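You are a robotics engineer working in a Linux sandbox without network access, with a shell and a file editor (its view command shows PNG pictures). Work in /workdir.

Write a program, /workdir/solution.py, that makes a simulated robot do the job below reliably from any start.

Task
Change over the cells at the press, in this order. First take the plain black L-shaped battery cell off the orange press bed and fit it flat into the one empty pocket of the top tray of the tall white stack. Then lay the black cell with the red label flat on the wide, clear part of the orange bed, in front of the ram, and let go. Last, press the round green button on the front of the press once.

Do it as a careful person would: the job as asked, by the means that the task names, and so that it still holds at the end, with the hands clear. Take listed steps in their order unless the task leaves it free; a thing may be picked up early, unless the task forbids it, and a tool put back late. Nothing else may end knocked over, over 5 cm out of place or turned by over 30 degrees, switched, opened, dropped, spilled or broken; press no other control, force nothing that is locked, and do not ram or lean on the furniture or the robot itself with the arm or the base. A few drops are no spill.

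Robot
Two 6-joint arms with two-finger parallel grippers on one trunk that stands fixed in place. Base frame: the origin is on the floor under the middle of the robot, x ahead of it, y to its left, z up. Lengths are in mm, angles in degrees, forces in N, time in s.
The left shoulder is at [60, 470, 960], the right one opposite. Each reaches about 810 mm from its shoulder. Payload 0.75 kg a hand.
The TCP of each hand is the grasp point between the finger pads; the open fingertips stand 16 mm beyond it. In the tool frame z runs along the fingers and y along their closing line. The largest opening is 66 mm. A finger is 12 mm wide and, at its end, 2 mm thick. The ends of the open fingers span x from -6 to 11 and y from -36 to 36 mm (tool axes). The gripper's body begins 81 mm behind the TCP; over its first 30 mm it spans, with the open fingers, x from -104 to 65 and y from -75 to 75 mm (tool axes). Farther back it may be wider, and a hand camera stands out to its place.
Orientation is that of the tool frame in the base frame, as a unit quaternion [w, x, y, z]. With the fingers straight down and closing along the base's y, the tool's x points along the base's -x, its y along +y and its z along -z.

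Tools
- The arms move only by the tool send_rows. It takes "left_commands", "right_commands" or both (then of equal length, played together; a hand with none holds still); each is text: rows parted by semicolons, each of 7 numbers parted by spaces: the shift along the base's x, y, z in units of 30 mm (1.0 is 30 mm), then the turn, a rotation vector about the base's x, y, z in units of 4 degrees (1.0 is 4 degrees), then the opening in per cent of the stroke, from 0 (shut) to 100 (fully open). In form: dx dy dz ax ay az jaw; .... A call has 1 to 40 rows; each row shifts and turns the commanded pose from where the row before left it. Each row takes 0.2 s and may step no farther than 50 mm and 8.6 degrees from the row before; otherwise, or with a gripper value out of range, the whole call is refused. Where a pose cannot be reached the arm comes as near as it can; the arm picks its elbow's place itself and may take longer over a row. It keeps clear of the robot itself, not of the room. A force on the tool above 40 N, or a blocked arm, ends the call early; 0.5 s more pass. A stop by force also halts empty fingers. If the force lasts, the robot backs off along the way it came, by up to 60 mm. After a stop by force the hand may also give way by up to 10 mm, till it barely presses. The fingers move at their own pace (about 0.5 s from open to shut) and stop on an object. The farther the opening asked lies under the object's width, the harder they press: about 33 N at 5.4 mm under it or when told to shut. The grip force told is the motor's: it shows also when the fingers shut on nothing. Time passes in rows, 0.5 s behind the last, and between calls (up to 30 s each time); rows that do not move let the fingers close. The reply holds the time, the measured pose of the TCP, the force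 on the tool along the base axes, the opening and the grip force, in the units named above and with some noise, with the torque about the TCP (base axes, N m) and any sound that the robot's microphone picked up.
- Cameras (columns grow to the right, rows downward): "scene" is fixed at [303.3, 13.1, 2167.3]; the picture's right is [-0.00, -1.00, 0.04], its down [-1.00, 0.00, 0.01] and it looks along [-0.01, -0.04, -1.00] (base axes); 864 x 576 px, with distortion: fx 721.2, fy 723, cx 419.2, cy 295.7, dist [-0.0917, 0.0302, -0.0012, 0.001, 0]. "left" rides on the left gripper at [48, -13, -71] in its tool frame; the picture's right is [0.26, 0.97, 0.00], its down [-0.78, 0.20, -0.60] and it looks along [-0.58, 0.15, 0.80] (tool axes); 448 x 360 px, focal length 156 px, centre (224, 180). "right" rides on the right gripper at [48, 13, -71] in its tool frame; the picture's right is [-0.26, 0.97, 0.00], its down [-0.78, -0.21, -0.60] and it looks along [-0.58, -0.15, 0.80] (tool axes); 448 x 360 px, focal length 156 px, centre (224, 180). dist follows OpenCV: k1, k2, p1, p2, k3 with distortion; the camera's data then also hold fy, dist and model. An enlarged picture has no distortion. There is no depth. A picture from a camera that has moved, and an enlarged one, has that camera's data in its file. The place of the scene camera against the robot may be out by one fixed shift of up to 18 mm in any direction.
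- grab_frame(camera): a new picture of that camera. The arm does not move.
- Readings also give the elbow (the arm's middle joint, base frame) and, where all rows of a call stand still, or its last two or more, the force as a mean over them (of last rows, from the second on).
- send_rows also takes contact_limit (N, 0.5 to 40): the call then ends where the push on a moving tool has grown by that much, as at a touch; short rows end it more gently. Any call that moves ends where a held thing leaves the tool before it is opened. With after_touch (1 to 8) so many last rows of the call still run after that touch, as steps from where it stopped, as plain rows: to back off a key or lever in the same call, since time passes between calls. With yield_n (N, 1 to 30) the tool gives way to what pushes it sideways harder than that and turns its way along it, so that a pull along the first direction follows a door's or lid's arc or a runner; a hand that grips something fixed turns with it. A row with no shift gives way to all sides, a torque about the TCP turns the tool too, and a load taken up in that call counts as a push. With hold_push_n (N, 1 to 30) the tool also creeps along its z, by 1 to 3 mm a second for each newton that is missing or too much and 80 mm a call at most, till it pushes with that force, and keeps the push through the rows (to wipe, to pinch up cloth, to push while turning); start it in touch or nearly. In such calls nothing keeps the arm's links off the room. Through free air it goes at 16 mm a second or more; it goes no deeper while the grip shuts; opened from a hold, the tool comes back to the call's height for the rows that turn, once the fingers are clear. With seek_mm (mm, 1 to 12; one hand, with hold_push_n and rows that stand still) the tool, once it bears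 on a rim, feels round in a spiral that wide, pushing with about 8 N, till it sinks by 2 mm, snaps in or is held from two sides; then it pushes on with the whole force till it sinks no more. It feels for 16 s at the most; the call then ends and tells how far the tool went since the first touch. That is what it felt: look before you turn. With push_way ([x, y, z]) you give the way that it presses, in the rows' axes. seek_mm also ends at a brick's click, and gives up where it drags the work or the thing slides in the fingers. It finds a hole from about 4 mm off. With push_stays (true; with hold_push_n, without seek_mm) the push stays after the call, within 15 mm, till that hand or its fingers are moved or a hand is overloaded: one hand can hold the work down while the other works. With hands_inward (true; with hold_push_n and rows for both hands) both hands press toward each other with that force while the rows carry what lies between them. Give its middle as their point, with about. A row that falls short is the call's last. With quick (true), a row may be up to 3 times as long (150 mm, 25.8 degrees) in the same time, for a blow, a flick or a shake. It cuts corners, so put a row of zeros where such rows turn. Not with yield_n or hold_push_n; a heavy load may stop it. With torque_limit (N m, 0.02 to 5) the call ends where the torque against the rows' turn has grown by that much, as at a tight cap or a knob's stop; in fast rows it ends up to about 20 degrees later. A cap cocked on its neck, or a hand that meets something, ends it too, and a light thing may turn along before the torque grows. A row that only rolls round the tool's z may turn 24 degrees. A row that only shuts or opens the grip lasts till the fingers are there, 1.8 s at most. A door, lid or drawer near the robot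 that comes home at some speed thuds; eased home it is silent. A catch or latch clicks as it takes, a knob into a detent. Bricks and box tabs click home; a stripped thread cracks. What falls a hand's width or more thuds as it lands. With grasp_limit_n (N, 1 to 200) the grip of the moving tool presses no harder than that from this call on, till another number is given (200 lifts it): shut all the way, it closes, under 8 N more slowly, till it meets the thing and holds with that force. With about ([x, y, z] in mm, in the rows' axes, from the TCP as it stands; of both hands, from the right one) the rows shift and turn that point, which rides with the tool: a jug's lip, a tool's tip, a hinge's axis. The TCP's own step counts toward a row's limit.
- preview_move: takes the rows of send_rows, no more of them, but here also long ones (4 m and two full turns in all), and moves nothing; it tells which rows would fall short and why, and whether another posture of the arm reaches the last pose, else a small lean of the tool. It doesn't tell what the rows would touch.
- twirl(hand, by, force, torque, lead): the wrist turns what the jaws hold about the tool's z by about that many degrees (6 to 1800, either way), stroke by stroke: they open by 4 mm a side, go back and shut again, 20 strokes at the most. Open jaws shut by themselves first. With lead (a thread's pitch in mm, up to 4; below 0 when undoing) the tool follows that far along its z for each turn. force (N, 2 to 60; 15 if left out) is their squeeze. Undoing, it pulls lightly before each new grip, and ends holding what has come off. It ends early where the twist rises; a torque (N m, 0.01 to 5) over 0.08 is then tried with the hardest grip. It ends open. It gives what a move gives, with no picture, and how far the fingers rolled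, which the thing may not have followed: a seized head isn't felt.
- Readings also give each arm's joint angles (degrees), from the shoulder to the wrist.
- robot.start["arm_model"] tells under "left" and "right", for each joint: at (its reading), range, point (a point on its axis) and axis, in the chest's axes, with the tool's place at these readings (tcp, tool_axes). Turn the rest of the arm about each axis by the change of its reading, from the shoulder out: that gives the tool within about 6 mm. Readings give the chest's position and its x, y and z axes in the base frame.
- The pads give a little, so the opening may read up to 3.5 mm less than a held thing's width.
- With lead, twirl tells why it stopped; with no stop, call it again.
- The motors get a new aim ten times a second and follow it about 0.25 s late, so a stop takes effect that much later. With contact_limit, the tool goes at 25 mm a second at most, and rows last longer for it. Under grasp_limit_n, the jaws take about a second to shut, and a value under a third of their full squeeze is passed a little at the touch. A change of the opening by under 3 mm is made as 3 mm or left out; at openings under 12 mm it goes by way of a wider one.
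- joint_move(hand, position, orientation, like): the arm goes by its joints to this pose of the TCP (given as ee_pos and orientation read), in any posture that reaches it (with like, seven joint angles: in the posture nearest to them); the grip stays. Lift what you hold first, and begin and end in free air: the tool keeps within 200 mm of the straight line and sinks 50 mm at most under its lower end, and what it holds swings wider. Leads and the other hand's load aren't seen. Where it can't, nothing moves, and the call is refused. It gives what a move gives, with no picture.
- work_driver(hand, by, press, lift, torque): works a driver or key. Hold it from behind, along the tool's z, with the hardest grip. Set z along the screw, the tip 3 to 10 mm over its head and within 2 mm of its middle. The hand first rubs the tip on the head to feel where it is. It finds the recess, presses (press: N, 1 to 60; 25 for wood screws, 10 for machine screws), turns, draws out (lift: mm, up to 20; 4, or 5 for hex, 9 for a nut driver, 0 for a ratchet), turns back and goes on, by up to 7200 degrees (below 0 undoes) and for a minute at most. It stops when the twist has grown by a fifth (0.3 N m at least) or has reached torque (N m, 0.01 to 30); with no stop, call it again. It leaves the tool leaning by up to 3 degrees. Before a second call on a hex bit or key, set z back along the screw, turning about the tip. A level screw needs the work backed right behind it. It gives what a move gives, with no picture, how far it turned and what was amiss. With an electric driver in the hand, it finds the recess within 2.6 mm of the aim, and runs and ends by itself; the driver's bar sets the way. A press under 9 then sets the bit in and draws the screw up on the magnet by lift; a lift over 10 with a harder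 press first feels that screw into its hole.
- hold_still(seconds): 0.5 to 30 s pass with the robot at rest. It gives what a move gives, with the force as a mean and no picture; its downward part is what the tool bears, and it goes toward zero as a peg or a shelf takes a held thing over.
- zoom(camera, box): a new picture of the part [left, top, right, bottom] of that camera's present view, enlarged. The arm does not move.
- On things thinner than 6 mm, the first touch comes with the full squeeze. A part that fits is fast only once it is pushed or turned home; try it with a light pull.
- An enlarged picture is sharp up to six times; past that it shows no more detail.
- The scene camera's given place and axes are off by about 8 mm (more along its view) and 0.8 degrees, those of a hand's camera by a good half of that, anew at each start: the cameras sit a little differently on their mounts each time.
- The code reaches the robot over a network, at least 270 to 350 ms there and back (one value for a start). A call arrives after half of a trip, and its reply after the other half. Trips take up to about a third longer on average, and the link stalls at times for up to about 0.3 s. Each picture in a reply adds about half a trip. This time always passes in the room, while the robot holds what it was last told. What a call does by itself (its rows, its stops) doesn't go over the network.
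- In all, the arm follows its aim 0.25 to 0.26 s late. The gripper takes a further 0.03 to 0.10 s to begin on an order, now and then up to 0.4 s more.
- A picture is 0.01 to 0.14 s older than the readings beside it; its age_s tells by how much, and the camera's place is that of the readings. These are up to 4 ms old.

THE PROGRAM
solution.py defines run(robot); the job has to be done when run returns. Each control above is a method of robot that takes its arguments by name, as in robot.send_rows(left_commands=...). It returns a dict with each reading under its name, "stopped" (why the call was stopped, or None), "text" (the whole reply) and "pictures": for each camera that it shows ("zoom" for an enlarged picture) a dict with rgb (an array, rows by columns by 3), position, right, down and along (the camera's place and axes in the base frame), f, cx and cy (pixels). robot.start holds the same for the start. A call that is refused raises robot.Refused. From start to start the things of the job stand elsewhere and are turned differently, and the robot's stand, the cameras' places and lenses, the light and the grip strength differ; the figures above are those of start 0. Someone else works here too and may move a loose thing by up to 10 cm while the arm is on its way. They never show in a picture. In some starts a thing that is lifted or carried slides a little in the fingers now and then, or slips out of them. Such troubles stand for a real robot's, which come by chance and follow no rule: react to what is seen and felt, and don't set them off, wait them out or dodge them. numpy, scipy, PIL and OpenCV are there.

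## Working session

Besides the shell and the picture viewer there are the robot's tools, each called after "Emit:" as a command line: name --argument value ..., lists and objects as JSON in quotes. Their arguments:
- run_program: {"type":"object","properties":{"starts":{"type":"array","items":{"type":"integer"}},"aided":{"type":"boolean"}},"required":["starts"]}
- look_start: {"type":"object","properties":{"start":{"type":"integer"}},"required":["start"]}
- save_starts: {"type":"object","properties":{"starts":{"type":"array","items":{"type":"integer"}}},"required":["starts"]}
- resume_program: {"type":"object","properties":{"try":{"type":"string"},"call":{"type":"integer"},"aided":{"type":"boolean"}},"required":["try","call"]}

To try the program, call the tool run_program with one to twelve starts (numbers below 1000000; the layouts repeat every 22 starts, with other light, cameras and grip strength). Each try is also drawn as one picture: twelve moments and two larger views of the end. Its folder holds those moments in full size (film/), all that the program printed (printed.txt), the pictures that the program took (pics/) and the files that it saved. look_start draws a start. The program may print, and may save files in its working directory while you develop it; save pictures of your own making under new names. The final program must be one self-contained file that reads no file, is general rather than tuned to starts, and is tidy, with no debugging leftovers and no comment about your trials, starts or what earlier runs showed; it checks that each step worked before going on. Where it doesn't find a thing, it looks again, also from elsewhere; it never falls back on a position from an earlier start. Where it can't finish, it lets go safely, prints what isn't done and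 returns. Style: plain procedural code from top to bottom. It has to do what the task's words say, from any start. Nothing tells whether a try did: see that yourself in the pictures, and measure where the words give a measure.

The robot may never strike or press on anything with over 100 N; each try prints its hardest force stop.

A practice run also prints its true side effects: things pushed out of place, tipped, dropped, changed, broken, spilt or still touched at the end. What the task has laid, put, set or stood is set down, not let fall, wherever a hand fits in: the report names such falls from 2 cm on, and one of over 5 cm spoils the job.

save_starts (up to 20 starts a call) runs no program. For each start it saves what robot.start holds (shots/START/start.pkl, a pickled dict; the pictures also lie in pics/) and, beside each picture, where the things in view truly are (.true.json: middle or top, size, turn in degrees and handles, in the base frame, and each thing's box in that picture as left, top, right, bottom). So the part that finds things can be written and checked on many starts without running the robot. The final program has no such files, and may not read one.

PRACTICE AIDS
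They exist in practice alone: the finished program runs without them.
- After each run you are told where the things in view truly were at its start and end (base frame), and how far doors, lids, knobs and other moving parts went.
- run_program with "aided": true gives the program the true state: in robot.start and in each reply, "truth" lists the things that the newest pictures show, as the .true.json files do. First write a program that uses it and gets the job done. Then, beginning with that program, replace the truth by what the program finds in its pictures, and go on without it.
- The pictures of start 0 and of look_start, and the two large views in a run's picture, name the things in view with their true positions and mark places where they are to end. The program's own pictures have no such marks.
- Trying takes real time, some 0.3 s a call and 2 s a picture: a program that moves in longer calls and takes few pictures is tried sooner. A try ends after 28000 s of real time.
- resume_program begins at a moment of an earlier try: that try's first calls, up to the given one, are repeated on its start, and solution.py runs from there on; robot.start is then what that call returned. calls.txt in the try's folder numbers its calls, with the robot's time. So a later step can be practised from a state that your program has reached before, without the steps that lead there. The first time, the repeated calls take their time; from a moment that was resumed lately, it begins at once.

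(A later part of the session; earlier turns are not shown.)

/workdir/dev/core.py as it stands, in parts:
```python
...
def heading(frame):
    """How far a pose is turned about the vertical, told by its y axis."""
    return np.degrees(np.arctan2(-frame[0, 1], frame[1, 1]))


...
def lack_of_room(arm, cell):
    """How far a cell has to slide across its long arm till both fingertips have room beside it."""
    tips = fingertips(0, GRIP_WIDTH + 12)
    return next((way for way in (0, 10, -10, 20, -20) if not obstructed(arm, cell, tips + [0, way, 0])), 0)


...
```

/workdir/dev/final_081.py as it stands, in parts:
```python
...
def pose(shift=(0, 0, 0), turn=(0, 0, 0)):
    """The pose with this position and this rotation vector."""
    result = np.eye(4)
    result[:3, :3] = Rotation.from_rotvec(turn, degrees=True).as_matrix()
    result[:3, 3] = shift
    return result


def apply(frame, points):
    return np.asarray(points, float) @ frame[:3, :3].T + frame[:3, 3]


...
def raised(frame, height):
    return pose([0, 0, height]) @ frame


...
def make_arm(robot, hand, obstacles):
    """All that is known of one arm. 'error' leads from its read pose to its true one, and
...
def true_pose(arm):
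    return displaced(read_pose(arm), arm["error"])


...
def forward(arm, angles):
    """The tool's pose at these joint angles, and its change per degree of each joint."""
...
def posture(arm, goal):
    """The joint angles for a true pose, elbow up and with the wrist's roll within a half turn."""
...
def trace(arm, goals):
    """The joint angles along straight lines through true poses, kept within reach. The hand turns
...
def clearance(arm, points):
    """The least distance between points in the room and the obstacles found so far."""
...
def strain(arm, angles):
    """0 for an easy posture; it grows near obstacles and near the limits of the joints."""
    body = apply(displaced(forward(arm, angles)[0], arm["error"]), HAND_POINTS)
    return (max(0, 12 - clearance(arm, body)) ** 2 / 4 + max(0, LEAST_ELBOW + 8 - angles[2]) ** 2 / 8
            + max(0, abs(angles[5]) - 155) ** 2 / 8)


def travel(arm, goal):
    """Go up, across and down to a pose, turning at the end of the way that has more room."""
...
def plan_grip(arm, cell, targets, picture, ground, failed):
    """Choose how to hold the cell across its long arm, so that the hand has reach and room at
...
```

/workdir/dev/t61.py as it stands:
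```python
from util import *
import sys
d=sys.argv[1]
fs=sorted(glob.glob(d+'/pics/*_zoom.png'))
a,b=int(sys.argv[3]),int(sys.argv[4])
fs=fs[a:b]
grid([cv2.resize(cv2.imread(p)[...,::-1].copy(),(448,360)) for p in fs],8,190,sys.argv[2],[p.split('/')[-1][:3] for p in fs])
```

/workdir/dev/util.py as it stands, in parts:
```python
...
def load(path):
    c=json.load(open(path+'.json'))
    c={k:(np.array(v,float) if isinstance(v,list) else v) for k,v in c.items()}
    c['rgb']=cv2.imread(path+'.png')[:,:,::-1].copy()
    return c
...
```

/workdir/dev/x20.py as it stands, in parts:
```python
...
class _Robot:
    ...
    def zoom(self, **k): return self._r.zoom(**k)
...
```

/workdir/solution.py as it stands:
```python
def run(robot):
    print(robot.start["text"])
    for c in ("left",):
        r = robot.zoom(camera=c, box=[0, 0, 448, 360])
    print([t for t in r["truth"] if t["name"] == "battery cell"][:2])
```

Emit:
resume_program --try "085_start142" --call 23 --aided true

```text
start 142: the program ran to its end; ended at 62 s after 1 calls; force stops 0; side effects: cell work is still touched; picture: runs/087_start142/film.png
truly, at the start (base frame, mm): battery cell middle [417.0, 66.0, 877.0], turned -16.0 degrees; top tray middle right pocket top [429.0, 251.0, 860.0], turned -89.0 degrees; red-flagged battery cell middle [390.0, -290.0, 762.0], turned -90.0 degrees; orange press bed top [425.0, 48.0, 875.0], turned -90.0 degrees; green press button middle [368.0, -60.0, 836.0], slid to -0.0 (shut 0.0, open 3.0); cell tabs middle [457.0, 93.0, 878.0], turned to 18.0 degrees (shut 0.0, open 20.0); cell tabs middle [368.0, 219.0, 863.0], turned to 12.7 degrees (shut 0.0, open 20.0); battery cell middle [330.0, 249.0, 862.0], turned -89.0 degrees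; press ram middle [529.0, 0.0, 931.0], slid to 0.0 (shut 0.0, open 10.0); press power switch middle [348.0, -70.0, 789.0], turned to 22.0 degrees (shut -22.0, open 22.0); battery cell middle [528.0, 253.0, 862.0], turned -89.0 degrees; cell tray middle [426.0, 313.0, 861.0], turned -89.0 degrees; cell tray middle [426.0, 313.0, 852.0], turned -89.0 degrees; cell tabs middle [364.0, 343.0, 863.0], turned to 17.4 degrees (shut 0.0, open 20.0); cell tray middle [426.0, 313.0, 842.0], turned -89.0 degrees; cell tabs middle [565.0, 223.0, 863.0], turned to 16.5 degrees (shut 0.0, open 20.0)
truly, at the end (base frame, mm): battery cell middle [419.0, 65.0, 912.0], turned -16.0 degrees; top tray middle right pocket top [429.0, 251.0, 860.0], turned -89.0 degrees; red-flagged battery cell middle [390.0, -290.0, 762.0], turned -90.0 degrees; orange press bed top [425.0, 48.0, 875.0], turned -90.0 degrees; cell tabs middle [458.0, 92.0, 914.0], turned to 18.0 degrees (shut 0.0, open 20.0); press ram middle [529.0, 0.0, 931.0], slid to 0.0 (shut 0.0, open 10.0); cell tabs middle [368.0, 219.0, 863.0], turned to 12.7 degrees (shut 0.0, open 20.0); press power switch middle [348.0, -70.0, 789.0], turned to 22.0 degrees (shut -22.0, open 22.0); battery cell middle [330.0, 249.0, 862.0], turned -89.0 degrees; battery cell middle [528.0, 253.0, 862.0], turned -89.0 degrees; cell tabs middle [565.0, 223.0, 863.0], turned to 16.5 degrees (shut 0.0, open 20.0); cell tray middle [426.0, 313.0, 861.0], turned -89.0 degrees; cell tray middle [426.0, 313.0, 852.0], turned -89.0 degrees; cell tray middle [426.0, 313.0, 842.0], turned -89.0 degrees; cell tray middle [426.0, 313.0, 833.0], turned -89.0 degrees; cell tray middle [426.0, 313.0, 823.0], turned -89.0 degrees
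truly, parts that move: green press button slides from 0 (shut) to 3 (open) mm: -0 at the start, -0 to -0 on the way, -0 at the end; cell tabs turns from 0 (shut) to 20 (open) degrees: 18 at the start, 18 to 18 on the way, 18 at the end; cell tabs turns from 0 (shut) to 20 (open) degrees: 12.7 at the start, 12.7 to 12.7 on the way, 12.7 at the end; press ram slides from 0 (shut) to 10 (open) mm: 0 at the start, 0 to 0 on the way, 0 at the end; press power switch turns from -22 (shut) to 22 (open) degrees: 22 at the start, 22 to 22 on the way, 22 at the end; cell tabs turns from 0 (shut) to 20 (open) degrees: 17.4 at the start, 17.4 to 17.4 on the way, 17.4 at the end; cell tabs turns from 0 (shut) to 20 (open) degrees: 16.5 at the start, 16.5 to 16.5 on the way, 16.5 at the end; cell tabs turns from 0 (shut) to 20 (open) degrees: 17.4 at the start, 17.4 to 17.4 on the way, 17.4 at the end
clock: 61.5
left_ee_pos: [406.5, 45.5, 928.2]
left_orientation: [0.039, 0.989, -0.142, 0.009]
left_contact_force: [0.7, -1.0, -7.9]
left_mean force: [1.14, -0.96, -8.75]
left_moment: [-0.27, -0.29, -0.04]
left_grip_width: 34.8
left_gripper_force: 33.3
left_joint angles: [49.8, 39.3, 0.0, 55.8, 2.7, 81.1, -147.0]
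left_elbow: [212.1, 290.0, 1154.1]
right_ee_pos: [330.5, -539.7, 1081.2]
right_orientation: [0.004, 0.002, 1.0, 0.009]
right_contact_force: [2.1, -0.1, 0.6]
right_mean force: [1.89, -0.06, 0.08]
right_moment: [-0.03, 0.01, -0.04]
right_grip_width: 65.9
right_gripper_force: 0.0
right_joint angles: [-15.2, -15.1, 0.0, 102.2, 1.1, 92.9, -15.1]
right_elbow: [40.1, -465.1, 1265.0]
left joints allow a turn about the tool's z of: [20.0, -320.0]
chest position: [0.1, -0.0, 960.2]
chest axes: [[1.0, 0.0, 0.0], [0.0, 1.0, 0.0], [0.0, 0.0, 1.0]]
[{'name': 'battery cell', 'centre': [419.0, 65.0, 912.0], 'size': [98.0, 61.0, 4.0], 'yaw': -16.0, 'tilt': 0, 'foot_top_z': [910.0, 915.0]}, {'name': 'battery cell', 'centre': [330.0, 249.0, 862.0], 'size': [98.0, 61.0, 4.0], 'yaw': -89.0, 'tilt': 0, 'foot_top_z': [860.0, 864.0]}]
```

Emit:
resume_program --try "085_start142" --call 24 --aided true

```text
start 142: the program ran to its end; ended at 71 s after 1 calls; force stops 0; side effects: cell work is still touched; picture: runs/088_start142/film.png
truly, at the start (base frame, mm): battery cell middle [417.0, 66.0, 877.0], turned -16.0 degrees; top tray middle right pocket top [429.0, 251.0, 860.0], turned -89.0 degrees; red-flagged battery cell middle [390.0, -290.0, 762.0], turned -90.0 degrees; orange press bed top [425.0, 48.0, 875.0], turned -90.0 degrees; green press button middle [368.0, -60.0, 836.0], slid to -0.0 (shut 0.0, open 3.0); cell tabs middle [457.0, 93.0, 878.0], turned to 18.0 degrees (shut 0.0, open 20.0); cell tabs middle [368.0, 219.0, 863.0], turned to 12.7 degrees (shut 0.0, open 20.0); battery cell middle [330.0, 249.0, 862.0], turned -89.0 degrees; press ram middle [529.0, 0.0, 931.0], slid to 0.0 (shut 0.0, open 10.0); press power switch middle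 [348.0, -70.0, 789.0], turned to 22.0 degrees (shut -22.0, open 22.0); battery cell middle [528.0, 253.0, 862.0], turned -89.0 degrees; cell tray middle [426.0, 313.0, 861.0], turned -89.0 degrees; cell tray middle [426.0, 313.0, 852.0], turned -89.0 degrees; cell tabs middle [364.0, 343.0, 863.0], turned to 17.4 degrees (shut 0.0, open 20.0); cell tray middle [426.0, 313.0, 842.0], turned -89.0 degrees; cell tabs middle [565.0, 223.0, 863.0], turned to 16.5 degrees (shut 0.0, open 20.0)
truly, at the end (base frame, mm): battery cell middle [422.0, 45.0, 955.0], turned -116.0 degrees; top tray middle right pocket top [429.0, 251.0, 860.0], turned -89.0 degrees; red-flagged battery cell middle [390.0, -290.0, 762.0], turned -90.0 degrees; orange press bed top [425.0, 48.0, 875.0], turned -90.0 degrees; cell tabs middle [442.0, 2.0, 957.0], turned to 17.9 degrees (shut 0.0, open 20.0); press ram middle [529.0, 0.0, 931.0], slid to 0.0 (shut 0.0, open 10.0); cell tabs middle [368.0, 219.0, 863.0], turned to 12.7 degrees (shut 0.0, open 20.0); press power switch middle [348.0, -70.0, 789.0], turned to 22.0 degrees (shut -22.0, open 22.0); battery cell middle [330.0, 249.0, 862.0], turned -89.0 degrees; battery cell middle [528.0, 253.0, 862.0], turned -89.0 degrees; cell tabs middle [565.0, 223.0, 863.0], turned to 16.5 degrees (shut 0.0, open 20.0); cell tray middle [426.0, 313.0, 861.0], turned -89.0 degrees; cell tray middle [426.0, 313.0, 852.0], turned -89.0 degrees; cell tray middle [426.0, 313.0, 842.0], turned -89.0 degrees; cell tray middle [426.0, 313.0, 833.0], turned -89.0 degrees; cell tray middle [426.0, 313.0, 823.0], turned -89.0 degrees
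truly, parts that move: green press button slides from 0 (shut) to 3 (open) mm: -0 at the start, -0 to -0 on the way, -0 at the end; cell tabs turns from 0 (shut) to 20 (open) degrees: 18 at the start, 18 to 18 on the way, 18 at the end; cell tabs turns from 0 (shut) to 20 (open) degrees: 12.7 at the start, 12.7 to 12.7 on the way, 12.7 at the end; press ram slides from 0 (shut) to 10 (open) mm: 0 at the start, 0 to 0 on the way, 0 at the end; press power switch turns from -22 (shut) to 22 (open) degrees: 22 at the start, 22 to 22 on the way, 22 at the end; cell tabs turns from 0 (shut) to 20 (open) degrees: 17.4 at the start, 17.4 to 17.4 on the way, 17.4 at the end; cell tabs turns from 0 (shut) to 20 (open) degrees: 16.5 at the start, 16.5 to 16.5 on the way, 16.5 at the end; cell tabs turns from 0 (shut) to 20 (open) degrees: 18 at the start, 18 to 18 on the way, 18 at the end
clock: 70.6
left_ee_pos: [406.5, 45.8, 971.0]
left_orientation: [0.01, -0.522, 0.852, -0.044]
left_contact_force: [9.5, -12.7, 0.8]
left_moment: [0.06, 0.04, -0.06]
left_grip_width: 34.8
left_gripper_force: 33.1
left_joint angles: [50.9, 37.5, 0.0, 50.9, -0.4, 86.3, 113.8]
left_elbow: [205.1, 291.9, 1162.1]
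right_ee_pos: [330.5, -539.6, 1081.4]
right_orientation: [0.004, 0.002, 1.0, 0.009]
right_contact_force: [1.4, -0.9, 0.3]
right_moment: [0.0, 0.02, -0.01]
right_grip_width: 65.9
right_gripper_force: 0.0
right_joint angles: [-15.2, -15.2, 0.0, 102.2, 1.1, 92.9, -15.1]
right_elbow: [40.2, -464.0, 1264.9]
left joints allow a turn about the tool's z of: [290.0, -60.0]
chest position: [0.1, -0.0, 960.2]
chest axes: [[1.0, 0.0, 0.0], [0.0, 1.0, 0.0], [0.0, 0.0, 1.0]]
[{'name': 'battery cell', 'centre': [422.0, 45.0, 955.0], 'size': [98.0, 61.0, 4.0], 'yaw': -116.0, 'tilt': 4, 'foot_top_z': [949.0, 960.0]}, {'name': 'battery cell', 'centre': [330.0, 249.0, 862.0], 'size': [98.0, 61.0, 4.0], 'yaw': -89.0, 'tilt': 0, 'foot_top_z': [860.0, 864.0]}]
```

```bash
cd /workdir; cp dev/final_081.py solution.py; awk '{printf "%s", substr($4,1,1)}' runs/086_start55/calls.txt; echo; head -34 runs/086_start55/calls.txt | cut -c1-120; python3 dev/t61.py runs/086_start55 v/b.png 2 18; cat dev/util.py | head -40
```

```text
sszzszszszszszszsszszszszszsssszszszssszsszszsszszszszszszsssszszszssszsszz
1 5.5 s send_rows
2 11.0 s send_rows
3 11.3 s zoom
4 11.8 s zoom
5 17.1 s send_rows
6 17.4 s zoom
7 22.7 s send_rows
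8 23.1 s zoom
9 29.6 s send_rows
10 30.0 s zoom
11 39.5 s send_rows
12 39.8 s zoom
13 45.4 s send_rows
14 45.7 s zoom
15 47.5 s send_rows
16 47.8 s zoom
17 50.2 s send_rows
18 51.9 s send_rows
19 52.2 s zoom
20 55.8 s send_rows
21 56.2 s zoom
22 58.7 s send_rows
23 59.0 s zoom
24 61.2 s send_rows
25 61.5 s zoom
26 63.7 s send_rows
27 64.0 s zoom
28 66.3 s send_rows
29 67.9 s send_rows
30 70.1 s send_rows
31 75.0 s send_rows
32 75.3 s zoom
33 77.6 s send_rows
34 77.9 s zoom
import cv2,json,numpy as np
from scipy.spatial.transform import Rotation as Rot
def load(path):
    c=json.load(open(path+'.json'))
    c={k:(np.array(v,float) if isinstance(v,list) else v) for k,v in c.items()}
    c['rgb']=cv2.imread(path+'.png')[:,:,::-1].copy()
    return c
def proj(c,P):
    d=np.asarray(P,float)-c['position']
    x,y,z=d@c['right'],d@c['down'],d@c['along']
    x=x/z;y=y/z
    if 'dist' in c:
        k1,k2,p1,p2,k3=c['dist']; r=x*x+y*y; g=1+k1*r+k2*r*r+k3*r**3
        x,y=x*g+2*p1*x*y+p2*(r+2*x*x),y*g+p1*(r+2*y*y)+2*p2*x*y
    return np.stack([c['cx']+c['f']*x,c['cy']+c.get('fy',c['f'])*y],-1)
def rect(c,ctr,yaw,hx,hy,s,grid=10):
    # image right = local x, up = local y
    u=np.arange(-hx,hx,1/s);v=np.arange(hy,-hy,-1/s)
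    U,V=np.meshgrid(u,v);a=np.radians(yaw)
    P=np.stack([ctr[0]+U*np.cos(a)-V*np.sin(a),ctr[1]+U*np.sin(a)+V*np.cos(a),0*U+ctr[2]],-1)
    m=(proj(c,P)-.5).astype(np.float32)
    im=cv2.remap(c['rgb'][:,:,::-1],m[...,0],m[...,1],cv2.INTER_CUBIC)
    return im
def ticks(im,hx,hy,s,grid=10):
    im=im.copy()
    for x in range(-int(hx//grid)*grid,int(hx)+1,grid):
        px=int((x+hx)*s); cv2.putText(im,str(x),(px-8,12),0,.35,(0,0,255),1)
        for y in range(-int(hy//grid)*grid,int(hy)+1,grid):
            py=int((hy-y)*s); cv2.circle(im,(px,py),1,(0,0,255),-1)
    for y in range(-int(hy//grid)*grid,int(hy)+1,grid):
        cv2.putText(im,str(y),(0,int((hy-y)*s)+4),0,.35,(0,0,255),1)
    return im
import pickle,glob
def getlog(run): return pickle.load(open(glob.glob(f'runs/{run}/**/log.pkl',recursive=True)[0],'rb'))
def grid(ims,cols,W,out,labels=None):
    o=[]
    for k,im in enumerate(ims):
        s=W/im.shape[1]
        im=cv2.resize(np.ascontiguousarray(im[:,:,::-1]),(W,int(im.shape[0]*s)),interpolation=cv2.INTER_AREA if s<1 else cv2.INTER_CUBIC)
        cv2.putText(im,str(labels[k] if labels else k),(3,14),0,.5,(0,255,255),1); o.append(im)
```

View /workdir/v/b.png

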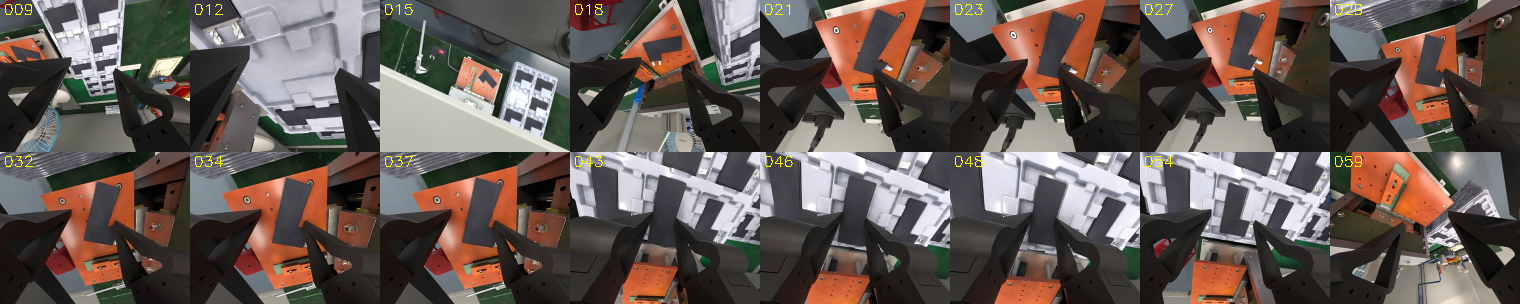

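```bash
cd /workdir; cat > solution.py <<'EOF'
def run(robot):
    print("\n".join(l for l in robot.start["text"].split("\n") if not l.startswith(("right", "chest"))))
    robot.zoom(camera="scene", box=[330, 150, 630, 350])
EOF
```

```text
(no output)
```

Emit:
resume_program --try "086_start55" --call 15 --aided true

```text
start 55: the program ran to its end; ended at 48 s after 1 calls; force stops 1, the hardest at 40 N; side effects: none; picture: runs/089_start55/film.png
truly, at the start (base frame, mm): battery cell middle [415.0, 53.0, 877.0], turned -115.0 degrees; top tray middle right pocket top [429.0, 251.0, 860.0], turned -89.0 degrees; red-flagged battery cell middle [390.0, -290.0, 762.0], turned -90.0 degrees; orange press bed top [425.0, 48.0, 875.0], turned -90.0 degrees; green press button middle [368.0, -60.0, 836.0], slid to -0.0 (shut 0.0, open 3.0); cell tabs middle [368.0, 219.0, 863.0], turned to 12.7 degrees (shut 0.0, open 20.0); battery cell middle [330.0, 249.0, 862.0], turned -89.0 degrees; cell tabs middle [436.0, 9.0, 878.0], turned to 18.0 degrees (shut 0.0, open 20.0); press ram middle [529.0, 0.0, 931.0], slid to 0.0 (shut 0.0, open 10.0); press power switch middle [348.0, -70.0, 789.0], turned to 22.0 degrees (shut -22.0, open 22.0); cell tray middle [426.0, 313.0, 861.0], turned -89.0 degrees; cell tabs middle [364.0, 343.0, 863.0], turned to 17.4 degrees (shut 0.0, open 20.0); cell tray middle [426.0, 313.0, 852.0], turned -89.0 degrees; battery cell middle [528.0, 253.0, 862.0], turned -89.0 degrees; cell tray middle [426.0, 313.0, 842.0], turned -89.0 degrees; battery cell middle [327.0, 372.0, 862.0], turned -89.0 degrees
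truly, at the end (base frame, mm): battery cell middle [445.0, 59.0, 877.0], turned -117.0 degrees; top tray middle right pocket top [429.0, 251.0, 860.0], turned -89.0 degrees; red-flagged battery cell middle [390.0, -290.0, 762.0], turned -90.0 degrees; green press button middle [368.0, -60.0, 836.0], slid to -0.0 (shut 0.0, open 3.0); cell tabs middle [463.0, 15.0, 878.0], turned to 17.7 degrees (shut 0.0, open 20.0); press ram middle [529.0, 0.0, 931.0], slid to 0.0 (shut 0.0, open 10.0); cell tabs middle [368.0, 219.0, 863.0], turned to 12.7 degrees (shut 0.0, open 20.0); press power switch middle [348.0, -70.0, 789.0], turned to 22.0 degrees (shut -22.0, open 22.0); battery cell middle [330.0, 249.0, 862.0], turned -89.0 degrees; battery cell middle [528.0, 253.0, 862.0], turned -89.0 degrees; cell tray middle [426.0, 313.0, 861.0], turned -89.0 degrees; cell tray middle [426.0, 313.0, 852.0], turned -89.0 degrees; cell tray middle [426.0, 313.0, 842.0], turned -89.0 degrees; cell tray middle [426.0, 313.0, 833.0], turned -89.0 degrees; cell tray middle [426.0, 313.0, 823.0], turned -89.0 degrees; cell tray middle [426.0, 313.0, 814.0], turned -89.0 degrees
truly, parts that move: green press button slides from 0 (shut) to 3 (open) mm: -0 at the start, -0 to -0 on the way, -0 at the end; cell tabs turns from 0 (shut) to 20 (open) degrees: 12.7 at the start, 12.7 to 12.7 on the way, 12.7 at the end; cell tabs turns from 0 (shut) to 20 (open) degrees: 18 at the start, 18 to 18 on the way, 18 at the end; press ram slides from 0 (shut) to 10 (open) mm: 0 at the start, 0 to 0 on the way, 0 at the end; press power switch turns from -22 (shut) to 22 (open) degrees: 22 at the start, 22 to 22 on the way, 22 at the end; cell tabs turns from 0 (shut) to 20 (open) degrees: 17.4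 at the start, 17.4 to 17.4 on the way, 17.4 at the end; cell tabs turns from 0 (shut) to 20 (open) degrees: 17.4 at the start, 17.4 to 17.4 on the way, 17.4 at the end; cell tabs turns from 0 (shut) to 20 (open) degrees: 17.7 at the start, 17.7 to 17.7 on the way, 17.7 at the end
clock: 47.5
left_ee_pos: [419.0, 59.1, 913.0]
left_orientation: [0.038, 0.835, 0.544, -0.08]
left_contact_force: [7.1, -6.9, 2.3]
left_moment: [0.08, 0.15, 0.02]
left_grip_width: 48.0
left_gripper_force: 0.0
left_joint angles: [45.3, 40.2, 0.0, 57.7, 9.9, 79.9, -70.2]
left_elbow: [228.0, 300.0, 1150.9]
left joints allow a turn about the tool's z of: [100.0, -240.0]
stops so far: 1, the hardest at 40 N
stopped in row 4 (left hand): the force on the tool passed its limit at 40 N (the readings are from after the stop); the commanded pose is now the measured one
```

```bash
cd /workdir; cp dev/final_081.py solution.py; ls runs/089_start55/pics; ls runs/086_start55/film; python3 - <<'EOF'
import json
for n in ('021','023','027','029'):
    c=json.load(open(f'/workdir/runs/086_start55/pics/{n}_zoom.json')); print(n,c['position'],c['along'])
EOF
```

```text
024_zoom.json
024_zoom.png
00_0s.png
01_11s.png
02_23s.png
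03_45s.png
04_59s.png
05_70s.png
06_80s.png
07_95s.png
08_117s.png
09_143s.png
10_162s.png
11_177s.png
021 [416.0, 118.4, 985.5] [-0.1412, -0.6972, -0.7029]
023 [432.3, 119.3, 974.3] [-0.1614, -0.7014, -0.6943]
027 [433.5, 118.2, 1006.6] [-0.162, -0.6973, -0.6982]
029 [423.1, 98.7, 1004.9] [-0.0328, -0.4011, -0.9155]
```

```bash
cd /workdir; ls shots | head -3; cat > dev/t62.py <<'EOF'
import sys,pickle,glob,importlib.util
import numpy as np
spec=importlib.util.spec_from_file_location('S',sys.argv[1] if len(sys.argv)>1 else '/workdir/dev/final_081.py');S=importlib.util.module_from_spec(spec);spec.loader.exec_module(S)
class R: pass
R.start=pickle.load(open('/workdir/shots/0/start.pkl','rb'))
bed=S.pose([425,0,875]); tray=S.pose([426,313,860],[0,0,-89])
obst=[(bed,*b) for b in S.PRESS_BOXES]+[(tray,*S.STACK_BOX)]
pocket=S.pose([429,251,860],[0,0,-89])
S.ground_map=lambda p,g:None; S.probe=lambda p,i,f,pts:np.ones(len(pts))
def setpose(arm,T):
    ang=S.posture(arm,T); F=S.forward(arm,ang)[0]; h=arm['hand']; r=dict(arm['reply'])
    r[h+'_ee_pos']=F[:3,3]; r[h+'_orientation']=np.roll(S.Rotation.from_matrix(F[:3,:3]).as_quat(),1)
    j=np.zeros(7); j[S.JOINTS]=ang; r[h+'_joint angles']=j; arm['reply']=r
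def carry(arm,cell,targets,ground='bed'):
    cost,grip,opening,target,choice=S.plan_grip(arm,cell,targets,None,{'name':ground},[])
    setpose(arm,S.raised(cell@grip,S.HOVER)); got=[]
    S.move=lambda arm,*goals,**k:got.append(goals)
    S.travel(arm,S.raised(target,S.HOVER)@grip)
    goals=got[0]; path=S.trace(arm,goals)
    return dict(cost=cost,choice=choice,grip=grip,rise=goals[0][2,3]-max(S.true_pose(arm)[2,3],goals[-1][2,3]),turn=path[-1][5]-path[0][5],rows=len(path),
       first='turn' if abs(goals[1][1,3]-goals[0][1,3])<1 else 'shift', worst=max(S.strain(arm,a) for a in path))
if __name__=='__main__':
    arm=S.make_arm(R,'left',obst)
    c0=S.pose([415,53,875],[0,0,-115]); c1=S.pose([445,59,875],[0,0,-117])
    k=carry(arm,c0,[pocket]); print(k['choice'])
    for c in (c0,c1):
        T=S.raised(c,10)@k['grip']; print('clear',S.clearance(arm,S.apply(T,S.HAND_POINTS)),'strain',S.strain(arm,S.posture(arm,T)))
    print(carry(arm,c1,[pocket])['choice'])
    for x,y in ((410,45),(425,55),(440,50)):
        for yaw in range(-180,180,15):
            k=carry(arm,S.pose([x,y,875],[0,0,yaw]),[pocket])
            print(x,y,yaw,k['choice'],'cost %.1f rise %.0f turn %.0f rows %d'%(k['cost'],k['rise'],k['turn'],k['rows']),k['first'],'%.1f'%k['worst'])
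EOF
python3 dev/t62.py
```

```text
0
1
10
(180, 8, 0)
clear 21.761376442603762 strain 0.0
clear -7.697582969133009 strain 96.99869370645065
(0, -15, -9)
410 45 -180 (0, 0, 0) cost 0.1 rise 0 turn 73 rows 25 shift 0.0
410 45 -165 (0, 0, 0) cost 0.1 rise 0 turn 58 rows 22 shift 0.0
410 45 -150 (0, 8, 0) cost 0.0 rise 0 turn 39 rows 20 shift 0.0
410 45 -135 (0, 8, 0) cost 0.0 rise 0 turn 24 rows 18 shift 0.0
410 45 -120 (0, 8, 0) cost 0.0 rise 0 turn 9 rows 17 turn 0.0
410 45 -105 (0, 8, 0) cost 0.0 rise 0 turn -7 rows 15 shift 0.0
410 45 -90 (0, 8, 0) cost 0.0 rise 0 turn -23 rows 13 shift 0.0
410 45 -75 (0, 8, 0) cost 0.0 rise 0 turn -39 rows 15 shift 0.0
410 45 -60 (0, 8, 0) cost 0.0 rise 0 turn -55 rows 17 shift 0.0
410 45 -45 (0, 8, 0) cost 0.0 rise 0 turn -71 rows 19 shift 0.0
410 45 -30 (0, 15, 0) cost 0.4 rise 0 turn -98 rows 21 shift 0.0
410 45 -15 (180, 0, 0) cost 0.1 rise 40 turn 265 rows 56 turn 6.9
410 45 0 (180, 0, 0) cost 0.1 rise 0 turn 251 rows 51 shift 0.1
410 45 15 (180, 0, 0) cost 0.1 rise 0 turn 236 rows 49 shift 0.9
410 45 30 (180, 0, 0) cost 0.1 rise 0 turn 221 rows 47 shift 1.9
410 45 45 (180, 0, 0) cost 0.1 rise 0 turn 206 rows 45 shift 2.6
410 45 60 (0, 8, 9) cost 1.0 rise 0 turn -177 rows 34 shift 3.0
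410 45 75 (0, 8, 9) cost 4.3 rise 0 turn -191 rows 36 shift 11.4
410 45 90 (180, 8, 9) cost 1.6 rise 40 turn 169 rows 41 shift 0.6
410 45 105 (180, 15, 9) cost 1.4 rise 0 turn 160 rows 36 shift 0.0
410 45 120 (180, 15, 0) cost 0.4 rise 0 turn 145 rows 33 shift 0.0
410 45 135 (180, 15, 4.5) cost 0.9 rise 0 turn 125 rows 31 shift 0.0
410 45 150 (180, 22, 0) cost 1.3 rise 0 turn 107 rows 29 shift 0.0
410 45 165 (0, 0, 0) cost 0.1 rise 0 turn 88 rows 27 turn 0.8
425 55 -180 (0, 0, 0) cost 0.4 rise 0 turn 75 rows 25 shift 0.2
425 55 -165 (0, -8, 0) cost 0.8 rise 0 turn 61 rows 22 shift 0.0
425 55 -150 (0, 0, 0) cost 0.1 rise 0 turn 44 rows 20 shift 0.0
425 55 -135 (0, 0, 0) cost 0.1 rise 0 turn 29 rows 18 shift 0.0
425 55 -120 (180, 8, 0) cost 0.0 rise 0 turn 16 rows 16 shift 0.0
425 55 -105 (180, 8, -4.5) cost 0.5 rise 0 turn 1 rows 14 shift 0.0
425 55 -90 (0, 8, 0) cost 0.1 rise 0 turn -21 rows 12 turn 0.2
425 55 -75 (0, 15, 0) cost 0.4 rise 0 turn -41 rows 13 shift 0.0
425 55 -60 (0, 8, 0) cost 0.0 rise 0 turn -53 rows 17 shift 0.0
425 55 -45 (0, 15, 0) cost 0.4 rise 0 turn -78 rows 19 shift 0.0
425 55 -30 (0, 22, 0) cost 1.3 rise 0 turn -108 rows 21 shift 0.0
425 55 -15 (180, -8, 0) cost 0.8 rise 0 turn 257 rows 53 shift 5.6
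425 55 0 (180, 0, 0) cost 0.4 rise 0 turn 252 rows 51 shift 0.9
425 55 15 (180, -8, 0) cost 0.8 rise 0 turn 227 rows 49 shift 0.0
425 55 30 (180, -8, 4.5) cost 1.3 rise 0 turn 212 rows 47 shift 0.0
425 55 45 (180, -8, 9) cost 1.8 rise 0 turn 198 rows 45 shift 0.2
425 55 60 (180, -15, 9) cost 17.3 rise 0 turn 175 rows 43 shift 35.4
425 55 75 (180, -8, 9) cost 70.9 rise 0 turn 169 rows 41 shift 56.6
425 55 90 (180, 8, 9) cost 69.1 rise 0 turn 171 rows 37 turn 40.2
425 55 105 (180, 28, 9) cost 20.2 rise 0 turn 177 rows 35 shift 16.6
425 55 120 (180, 28, 9) cost 3.6 rise 0 turn 155 rows 33 shift 0.3
425 55 135 (180, 22, 0) cost 1.3 rise 0 turn 131 rows 31 shift 0.0
425 55 150 (180, 22, 0) cost 1.3 rise 0 turn 110 rows 29 shift 0.0
425 55 165 (0, -8, 0) cost 0.8 rise 0 turn 93 rows 27 shift 3.6
440 50 -180 (180, 22, 0) cost 1.3 rise 0 turn 75 rows 24 shift 0.0
440 50 -165 (180, 22, 0) cost 1.3 rise 0 turn 60 rows 22 shift 0.0
440 50 -150 (180, 22, 0) cost 1.3 rise 0 turn 46 rows 20 shift 0.0
440 50 -135 (0, -8, -4.5) cost 1.3 rise 0 turn 32 rows 18 shift 0.0
440 50 -120 (180, 15, -9) cost 1.5 rise 0 turn 20 rows 16 shift 3.0
440 50 -105 (0, -8, -9) cost 13.3 rise 0 turn 3 rows 14 shift 12.3
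440 50 -90 (0, 8, -9) cost 11.6 rise 0 turn -20 rows 13 shift 10.6
440 50 -75 (0, 22, -9) cost 3.1 rise 0 turn -46 rows 15 shift 0.0
440 50 -60 (0, 15, -9) cost 1.5 rise 0 turn -59 rows 17 shift 0.0
440 50 -45 (0, 22, 0) cost 1.3 rise 0 turn -86 rows 19 shift 0.0
440 50 -30 (0, 22, 0) cost 1.3 rise 0 turn -106 rows 21 shift 0.0
440 50 -15 (0, 22, 0) cost 1.3 rise 0 turn -125 rows 23 shift 0.0
440 50 0 (0, 22, 0) cost 1.3 rise 0 turn -140 rows 25 shift 0.0
440 50 15 (0, 22, 0) cost 1.4 rise 0 turn -154 rows 27 shift 0.0
440 50 30 (0, 28, 0) cost 2.4 rise 0 turn -177 rows 30 shift 1.0
440 50 45 (180, -22, 9) cost 21.7 rise 0 turn 180 rows 45 shift 38.8
440 50 60 (180, -15, 9) cost 127.6 rise 0 turn 179 rows 44 shift 115.0
440 50 75 (0, 28, 9) cost 101.0 rise 0 turn -160 rows 33 shift 120.7
440 50 90 (180, -22, 9) cost 139.5 rise 0 turn 172 rows 42 shift 159.4
440 50 105 (180, 28, 9) cost 138.0 rise 0 turn 177 rows 35 shift 134.0
440 50 120 (180, 28, 9) cost 67.6 rise 0 turn 156 rows 33 shift 64.2
440 50 135 (180, 28, 9) cost 8.6 rise 0 turn 131 rows 31 shift 5.3
440 50 150 (180, 28, 0) cost 2.4 rise 0 turn 109 rows 29 shift 0.0
440 50 165 (180, 22, 0) cost 1.4 rise 0 turn 92 rows 27 shift 0.0
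```

```bash
cd /workdir; ls shots | wc -l; ls shots/0 shots/0/pics; python3 - <<'EOF'
import json,glob
out=[]
for s in range(22):
    fs=glob.glob(f'/workdir/shots/{s}/pics/*scene.true.json')+glob.glob(f'/workdir/shots/{s}/pics/*left.true.json')
    got=None;red=None
    for f in fs:
        T=json.load(open(f)); T=T if isinstance(T,list) else T.get('things',T)
        for t in T:
            c=t.get('centre') or t.get('middle')
            if t['name']=='battery cell' and c[2]>870: got=(c[:2],t['yaw'])
            if t['name'].startswith('red-fl'): red=(c[:2],t['yaw'])
    print(s,got,red)
EOF
```

```text
24
shots/0:
pics
start.pkl

shots/0/pics:
000_left.json
000_left.png
000_left.true.json
000_right.json
000_right.png
000_right.true.json
000_scene.json
000_scene.png
000_scene.true.json
0 ([430.0, 11.0], -44.0) ([390.0, -340.0], -90.0)
1 ([433.0, 13.0], -1.0) ([390.0, -340.0], -90.0)
2 ([411.0, 37.0], 0.0) ([390.0, -290.0], -90.0)
3 ([422.0, 44.0], -15.0) ([390.0, -290.0], -90.0)
4 ([424.0, 65.0], -49.0) ([390.0, -290.0], -90.0)
5 ([431.0, 56.0], -85.0) ([391.0, -263.0], -179.0)
6 ([413.0, 42.0], -116.0) ([390.0, -290.0], -90.0)
7 ([418.0, 12.0], -95.0) ([390.0, -340.0], -90.0)
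8 ([435.0, 43.0], 144.0) ([390.0, -290.0], -90.0)
9 ([447.0, 58.0], -135.0) ([390.0, -290.0], -90.0)
10 ([417.0, 66.0], -15.0) ([390.0, -290.0], -90.0)
11 ([415.0, 53.0], -115.0) ([390.0, -290.0], -90.0)
12 ([424.0, 54.0], 12.0) ([390.0, -290.0], -90.0)
13 ([405.0, 38.0], 24.0) ([390.0, -290.0], -90.0)
14 ([432.0, 38.0], -110.0) ([390.0, -290.0], -90.0)
15 ([427.0, 64.0], -113.0) ([390.0, -290.0], -90.0)
16 ([421.0, 62.0], -7.0) ([390.0, -290.0], -90.0)
17 ([440.0, 56.0], -153.0) ([390.0, -290.0], -90.0)
18 ([410.0, 39.0], -115.0) ([390.0, -290.0], -90.0)
19 ([425.0, 41.0], -146.0) ([390.0, -290.0], -90.0)
20 ([417.0, 61.0], 35.0) ([390.0, -290.0], -90.0)
21 ([431.0, 41.0], -159.0) ([390.0, -290.0], -90.0)
```

```bash
cd /workdir; sed -n 1,60p dev/x12.py | cut -c1-170; for f in dev/x1[0-7].py; do echo "== $f: $(head -c 200 $f | head -3 | tr '\n' ' ' | cut -c1-160)"; done
```

```text
_SHOTS = []
def _shot(arm, f, tag):
    low, high = COUNTER
    x, y = np.meshgrid(np.arange(low[0], high[0], 0.5), np.arange(low[1], high[1] + 10, 0.5), indexing="ij")
    points = apply(f, np.dstack([x, y, 0 * x + low[2]]))
    picture = look_at(arm, points.reshape(-1, 3))
    _SHOTS.append((tag, sample(picture["rgb"], pixels(picture, apply(inv(picture["eye"]), points)))[::-1, ::-1].copy()))
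_VARIANTS = [('A', 2.0, 8, 0, 10), ('B', 3.5, 9, 0, 10), ('C', 7, 8, 1, 10), ('D', 1.2, 7, 0, 6), ('E', 3.5, 7, 1, 20)]
def transfer(*a): return True
_old_face_button = face_button
def face_button(arm, face):
    face = _old_face_button(arm, face)
    rng = np.random.default_rng(int(face[1, 3] * 1000) % 1000)
    set_opening(arm, 0)
    for v, pin, depth, wait, pout in _VARIANTS:
        silent = double = stops = 0
        for k in range(40):
            f = face @ pose([*rng.uniform(-3, 3, 2), rng.uniform(-1.5, 1.5)])
            move(arm, before_button(f, 30), before_button(f, 6))
            arm['sounds'] = ''
            u = np.r_[f[:3, 2], 0, 0, 0]
            n, m = int(np.ceil((6 + depth) / pin)), int(np.ceil((STANDOFF + depth) / pout))
            stops += send(arm, [-u * (6 + depth) / n] * n + [0 * u] * wait + [u * (STANDOFF + depth) / m] * m)
            arm['lead'] = -arm['lead'] * 0
            silent += 'click' not in arm['sounds']; double += arm['sounds'].count('click') > 1
            if k % 8 == 7: move(arm, before_button(f, 45))
        move(arm, before_button(face, STANDOFF))
        _shot(arm, face, '%s -%d d%d s%d' % (v, silent, double, stops))
    _pk.dump(_SHOTS, open('shots.pkl', 'wb'))
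    return None
== dev/x10.py: _SHOTS = [] def _shot(arm, f, tag):     low, high = COUNTER 
== dev/x11.py: _SHOTS = [] def _shot(arm, f, tag):     low, high = COUNTER 
== dev/x12.py: _SHOTS = [] def _shot(arm, f, tag):     low, high = COUNTER 
== dev/x13.py: _SHOTS = [] def _shot(arm, f, tag):     low, high = COUNTER 
== dev/x14.py: _SHOTS = [] def _shot(arm, f, tag):     low, high = COUNTER 
== dev/x15.py: _old_transfer, _old_slide = transfer, slide def slide(arm, cell, grip, ground, way):     _say('%3d SLIDE' % len(_LOG), way, _p(inv(ground['pose']) @ cell)) 
== dev/x16.py: _old_transfer = transfer def transfer(arm, labelled, *a):     print(_old_transfer(arm, labelled, *a)); return False 
== dev/x17.py: _SHOTS = [] def _shot(arm, f, tag):     low, high = COUNTER 
```

```bash
cd /workdir; cat > dev/t63.py <<'EOF'
import sys; sys.path.insert(0,'/workdir/dev')
from t62 import *
from multiprocessing import Pool
L=[(430,11+30,-44),(433,43,-1),(411,37,0),(422,44,-15),(424,65,-49),(431,56,-85),(413,42,-116),(418,42,-95),(435,43,144),(447,58,-135),(417,66,-15),(415,53,-115),(424,54,12),(405,38,24),(432,38,-110),(427,64,-113),(421,62,-7),(440,56,-153),(410,39,-115),(425,41,-146),(417,61,35),(431,41,-159)]
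arm=S.make_arm(R,'left',obst)
def job(seed):
    rng=np.random.default_rng(seed)
    while True:
        x,y,yaw=L[rng.integers(22)]; a=rng.uniform(0,6.283); d=rng.uniform(20,100)
        c=S.pose([x+d*np.cos(a),y+d*np.sin(a),875],[0,0,yaw+rng.uniform(-10,10)])
        pts=S.apply(c,np.c_[S.CELL,np.full(6,3.)])
        if S.clearance(arm,S.raised(np.eye(4),5)[:3,3]+pts)>1 and abs(c[0,3]-425)<55 and -10<c[1,3]<105: break
    cost,grip,opening,target,choice=S.plan_grip(arm,c,[pocket],None,{'name':'bed'},[])
    return c[0,3],c[1,3],S.heading(c),cost,S.lack_of_room(arm,c),S.clearance(arm,S.apply(S.raised(c,10)@grip,S.HAND_POINTS)),S.clearance(arm,S.apply(c@grip,S.HAND_POINTS))
if __name__=='__main__':
    r=np.array(Pool(4).map(job,range(300)))
    for lo,hi in((0,5),(5,12),(12,30),(30,60),(60,999)): print(lo,hi,((r[:,3]>=lo)&(r[:,3]<hi)).mean().round(3))
    print('slide',(r[:,4]!=0).mean())
    np.set_printoptions(suppress=True,linewidth=150); print(r[r[:,3]>12].round())
EOF
nproc; time python3 dev/t63.py
```

```text
2
0 5 0.84
5 12 0.017
12 30 0.04
30 60 0.033
60 999 0.07
slide 0.01
[[ 472.   60. -107.  114.    0.  -19.  -19.]
 [ 455.   89. -112.   41.    0.   -0.   -0.]
 [ 452.   53. -118.   36.    0.    2.    2.]
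 [ 454.   53. -107.   95.    0.  -13.  -13.]
 [ 465.   82.  -89.  150.    0.  -21.  -21.]
 [ 384.   -1.   31.   27.    0.   35.   27.]
 [ 466.  104. -116.  123.    0.  -10.  -10.]
 [ 452.   72. -113.   31.    0.    3.    3.]
 [ 465.   83. -117.  106.    0.   -8.   -8.]
 [ 412.   16.    2.   21.   10.   35.   29.]
 [ 413.    0.   14.   22.    0.   24.   19.]
 [ 450.   46.  -87.   61.    0.   -3.   -3.]
 [ 460.   85. -115.   75.    0.   -5.   -5.]
 [ 456.   64. -110.   91.    0.   -6.   -6.]
 [ 456.   56.  -92.  130.    0.  -11.  -11.]
 [ 454.   58.  -85.   84.    0.   -6.   -6.]
 [ 441.   37.  -92.   19.    0.    4.    4.]
 [ 466.   85. -115.  133.    0.  -10.  -10.]
 [ 454.   58. -124.   17.    0.    6.    6.]
 [ 466.   60.  -89.  152.    0.  -21.  -21.]
 [ 392.   17.    2.   20.   10.   14.   14.]
 [ 456.   74. -109.   76.    0.   -2.   -2.]
 [ 469.   82. -115.  165.    0.  -13.  -13.]
 [ 443.   18.    6.   21.   10.   12.    4.]
 [ 460.  100. -114.   74.    0.   -5.   -5.]
 [ 448.   71. -113.   15.    0.    7.    7.]
 [ 463.   96. -117.   83.    0.   -6.   -6.]
 [ 440.   41. -108.   17.    0.    6.    6.]
 [ 450.  105.  -94.   40.    0.   -0.   -0.]
 [ 464.  103. -111.  120.    0.  -10.  -10.]
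 [ 454.   61. -104.   99.    0.  -11.  -11.]
 [ 444.   53. -104.   31.    0.    1.    1.]
 [ 457.   79. -123.   30.    0.    2.    2.]
 [ 449.   39. -113.   66.    0.   -3.   -3.]
 [ 443.   -5.  -51.   22.    0.   12.   12.]
 [ 455.   49. -118.   59.    0.   -1.   -1.]
 [ 464.   73. -116.  113.    0.   -8.   -8.]
 [ 454.   81.  -75.   48.    0.   -1.   -1.]
 [ 456.  102. -119.   31.    0.    2.    2.]
 [ 451.   85. -109.   24.    0.    3.    3.]
 [ 468.   63. -116.  127.    0.  -24.  -24.]
 [ 446.  101.  -92.   39.    0.   -0.   -0.]
 [ 455.   88. -123.   21.    0.    4.    4.]]
real	0m17.420s
user	0m34.340s
sys	0m0.079s
```

```bash
cd /workdir; cat dev/x15.py; cat dev/wrap.py | head -80; grep -n "GRIP_POINT\|CLEAR_REACH" src/10_head.py
```

```text
_old_transfer, _old_slide = transfer, slide
def slide(arm, cell, grip, ground, way):
    _say('%3d SLIDE' % len(_LOG), way, _p(inv(ground['pose']) @ cell))
    _old_slide(arm, cell, grip, ground, way)
    picture = look(arm); fix(arm, picture, ground)
    after, _ = match_cell(picture, ground, False)
    _say('%3d SLID' % len(_LOG), None if after is None else (_p(inv(ground['pose']) @ after), _p(inv(cell) @ after)))
def transfer(arm, labelled, grounds, goal, targets, lies_right):
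    if labelled: return False
    bed = grounds[0]
    rng = np.random.default_rng(int(bed['pose'][1, 3] * 1000) % 1000)
    near = lambda c, t: norm(difference(c, t)[[0, 1, 5]]) < 5
    for k in range(3):
        target = bed['pose'] @ pose([rng.uniform(-12, 8), 27, 0], [0, 0, rng.uniform(-3, 3)])
        if not _old_transfer(arm, False, grounds, bed, [target], near): print('lay failed'); return False
        for j in range(3):
            ground, cell, picture = locate(arm, grounds, False, bed, target)
            target = cell
            gap = apply(inv(bed['pose']) @ cell, [0, -30.5, 0])[1] + 19
            _say('GAP', gap)
            if gap < 4: break
            cost, grip, opening, _, choice = plan_grip(arm, cell, [cell], picture, ground, [])
            slide(arm, cell, grip, ground, -(gap - 2))
        print('gap %.1f' % gap, end='; ')
    ok = _old_transfer(arm, labelled, grounds, goal, targets, lies_right)
    print('final', ok)
    return False
# ---- development wrapper: records all calls and traces the steps
import pickle as _pk, time as _tm, traceback as _tb
np.set_printoptions(precision=1, suppress=True, linewidth=200)
_LOG = []; _OUT = []
def _say(*a):
    _OUT.append(' '.join(str(x) for x in a))
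class _Rec:
    def __init__(s, r): s.r = r; s.start = r.start; s.Refused = r.Refused
    def __getattr__(s, n):
        def f(**k):
            out = getattr(s.r, n)(**k)
            _LOG.append((n, k, out))
            if out.get('stopped'): _say('  STOP', len(_LOG), out['stopped'])
            for l in out.get('text', '').split('\n'):
                if 'sound' in l.lower() or 'heard' in l.lower(): _say('  SOUND', len(_LOG), l[:200])
            return out
        return f
def _p(f):
    if f is None: return None
    return np.r_[f[:3, 3], heading(f), np.degrees(f[:2, 2]) * np.sign(f[2, 2])]
def _hook(name, show):
    old = globals()[name]
    def f(*a, **k):
        out = old(*a, **k)
        try: _say('%3d %s' % (len(_LOG), name + ('@%.0f' % a[0]['reply']['clock'] if name in ('move', 'set_opening') else '')), show(out, *a, **k))
        except Exception as e: _say(name, 'hook failed', repr(e))
        return out
    globals()[name] = f
_FITS = []
_fit = fit
def fit(picture, image, edges, guess, doubt):
    out = _fit(picture, image, edges, guess, doubt)
    _FITS.append((len(_LOG), dict(picture), edges, guess, out)); return out
_lf = lambda: '%.2f/%d' % _FITS[-1][4][1:]
_hook('find_bed', lambda o, p: o and _p(o['pose']))
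_hook('match_tray', lambda o, *a: (_p(o['pose']), o['pocket'][:2], round(o['score'], 2)))
_hook('match_cell', lambda o, p, g, *a: (g['name'], _p(o[0]), round(o[1], 2)))
_hook('fix', lambda o, arm, p, g, anew=False: (g['name'], o, arm['error'], 'edges' in g and '%.2f/%d' % max((f[4][1:] for f in _FITS[-(6 if anew else 1):]), key=lambda r: r[1])))
_hook('measure_cell', lambda o, *a: (_p(o), _lf()))
_hook('calibrate_camera', lambda o, arm, *a: (arm['calibrated'], arm['mount'][:3, 3], _lf()))
_hook('plan_grip', lambda o, *a: (round(o[0], 1), o[2], _p(o[3]), o[4]))
_hook('move', lambda o, arm, *g, touch=False, **k: (arm['hand'][0] + 'T' * bool(touch), _p(g[-1] @ pose(TIP)), 'miss', difference(g[-1], true_pose(arm)), 'w', float(reading(arm, 'grip_width')), 'e%d' % reading(arm, 'joint angles')[3], 'F', reading(arm, 'contact_force').round()))
_hook('set_opening', lambda o, arm, w: (w, float(reading(arm, 'grip_width')), float(reading(arm, 'gripper_force'))))
_hook('lack_of_room', lambda o, *a: o)
_hook('pick', lambda o, *a: o is not None)
_hook('put', lambda o, *a: o)
_hook('lies_in_pocket', lambda o, c, p: (bool(o), _p(inv(p) @ c)))
_hook('lies_on_bed', lambda o, c, p: (bool(o), _p(inv(p) @ c)))
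_hook('measure_button', lambda o, arm, g: (o is not None and (inv(g) @ o)[:3, 3], _lf()))
_hook('counter_changed', lambda o, a, b: (bool(o), int(a.sum()), int(b.sum())))
_hook('press_button', lambda o, *a: o)
_run = run
def run(robot):
    t = _tm.process_time()
    try: _run(_Rec(robot))
    except Exception: _say(_tb.format_exc()); print(_tb.format_exc()[-900:])
    finally:
        _say('cpu', _tm.process_time() - t)
        if type(robot).__name__ != 'Replay':
            _pk.dump((robot.start, _LOG), open('log.pkl', 'wb'))
            open('trace.txt', 'w').write('\n'.join(_OUT).replace('array(', '').replace('np.float64', '').replace('np.True_', 'True').replace(',', '').replace("'", '').replace('(', '').replace(')', '').replace('   ', ' ').replace('  ', ' ') + '\n')
29:GRIP_POINT = np.array([0.0, -12.5, 1.5])
40:CLEAR_REACH = 62.0
```

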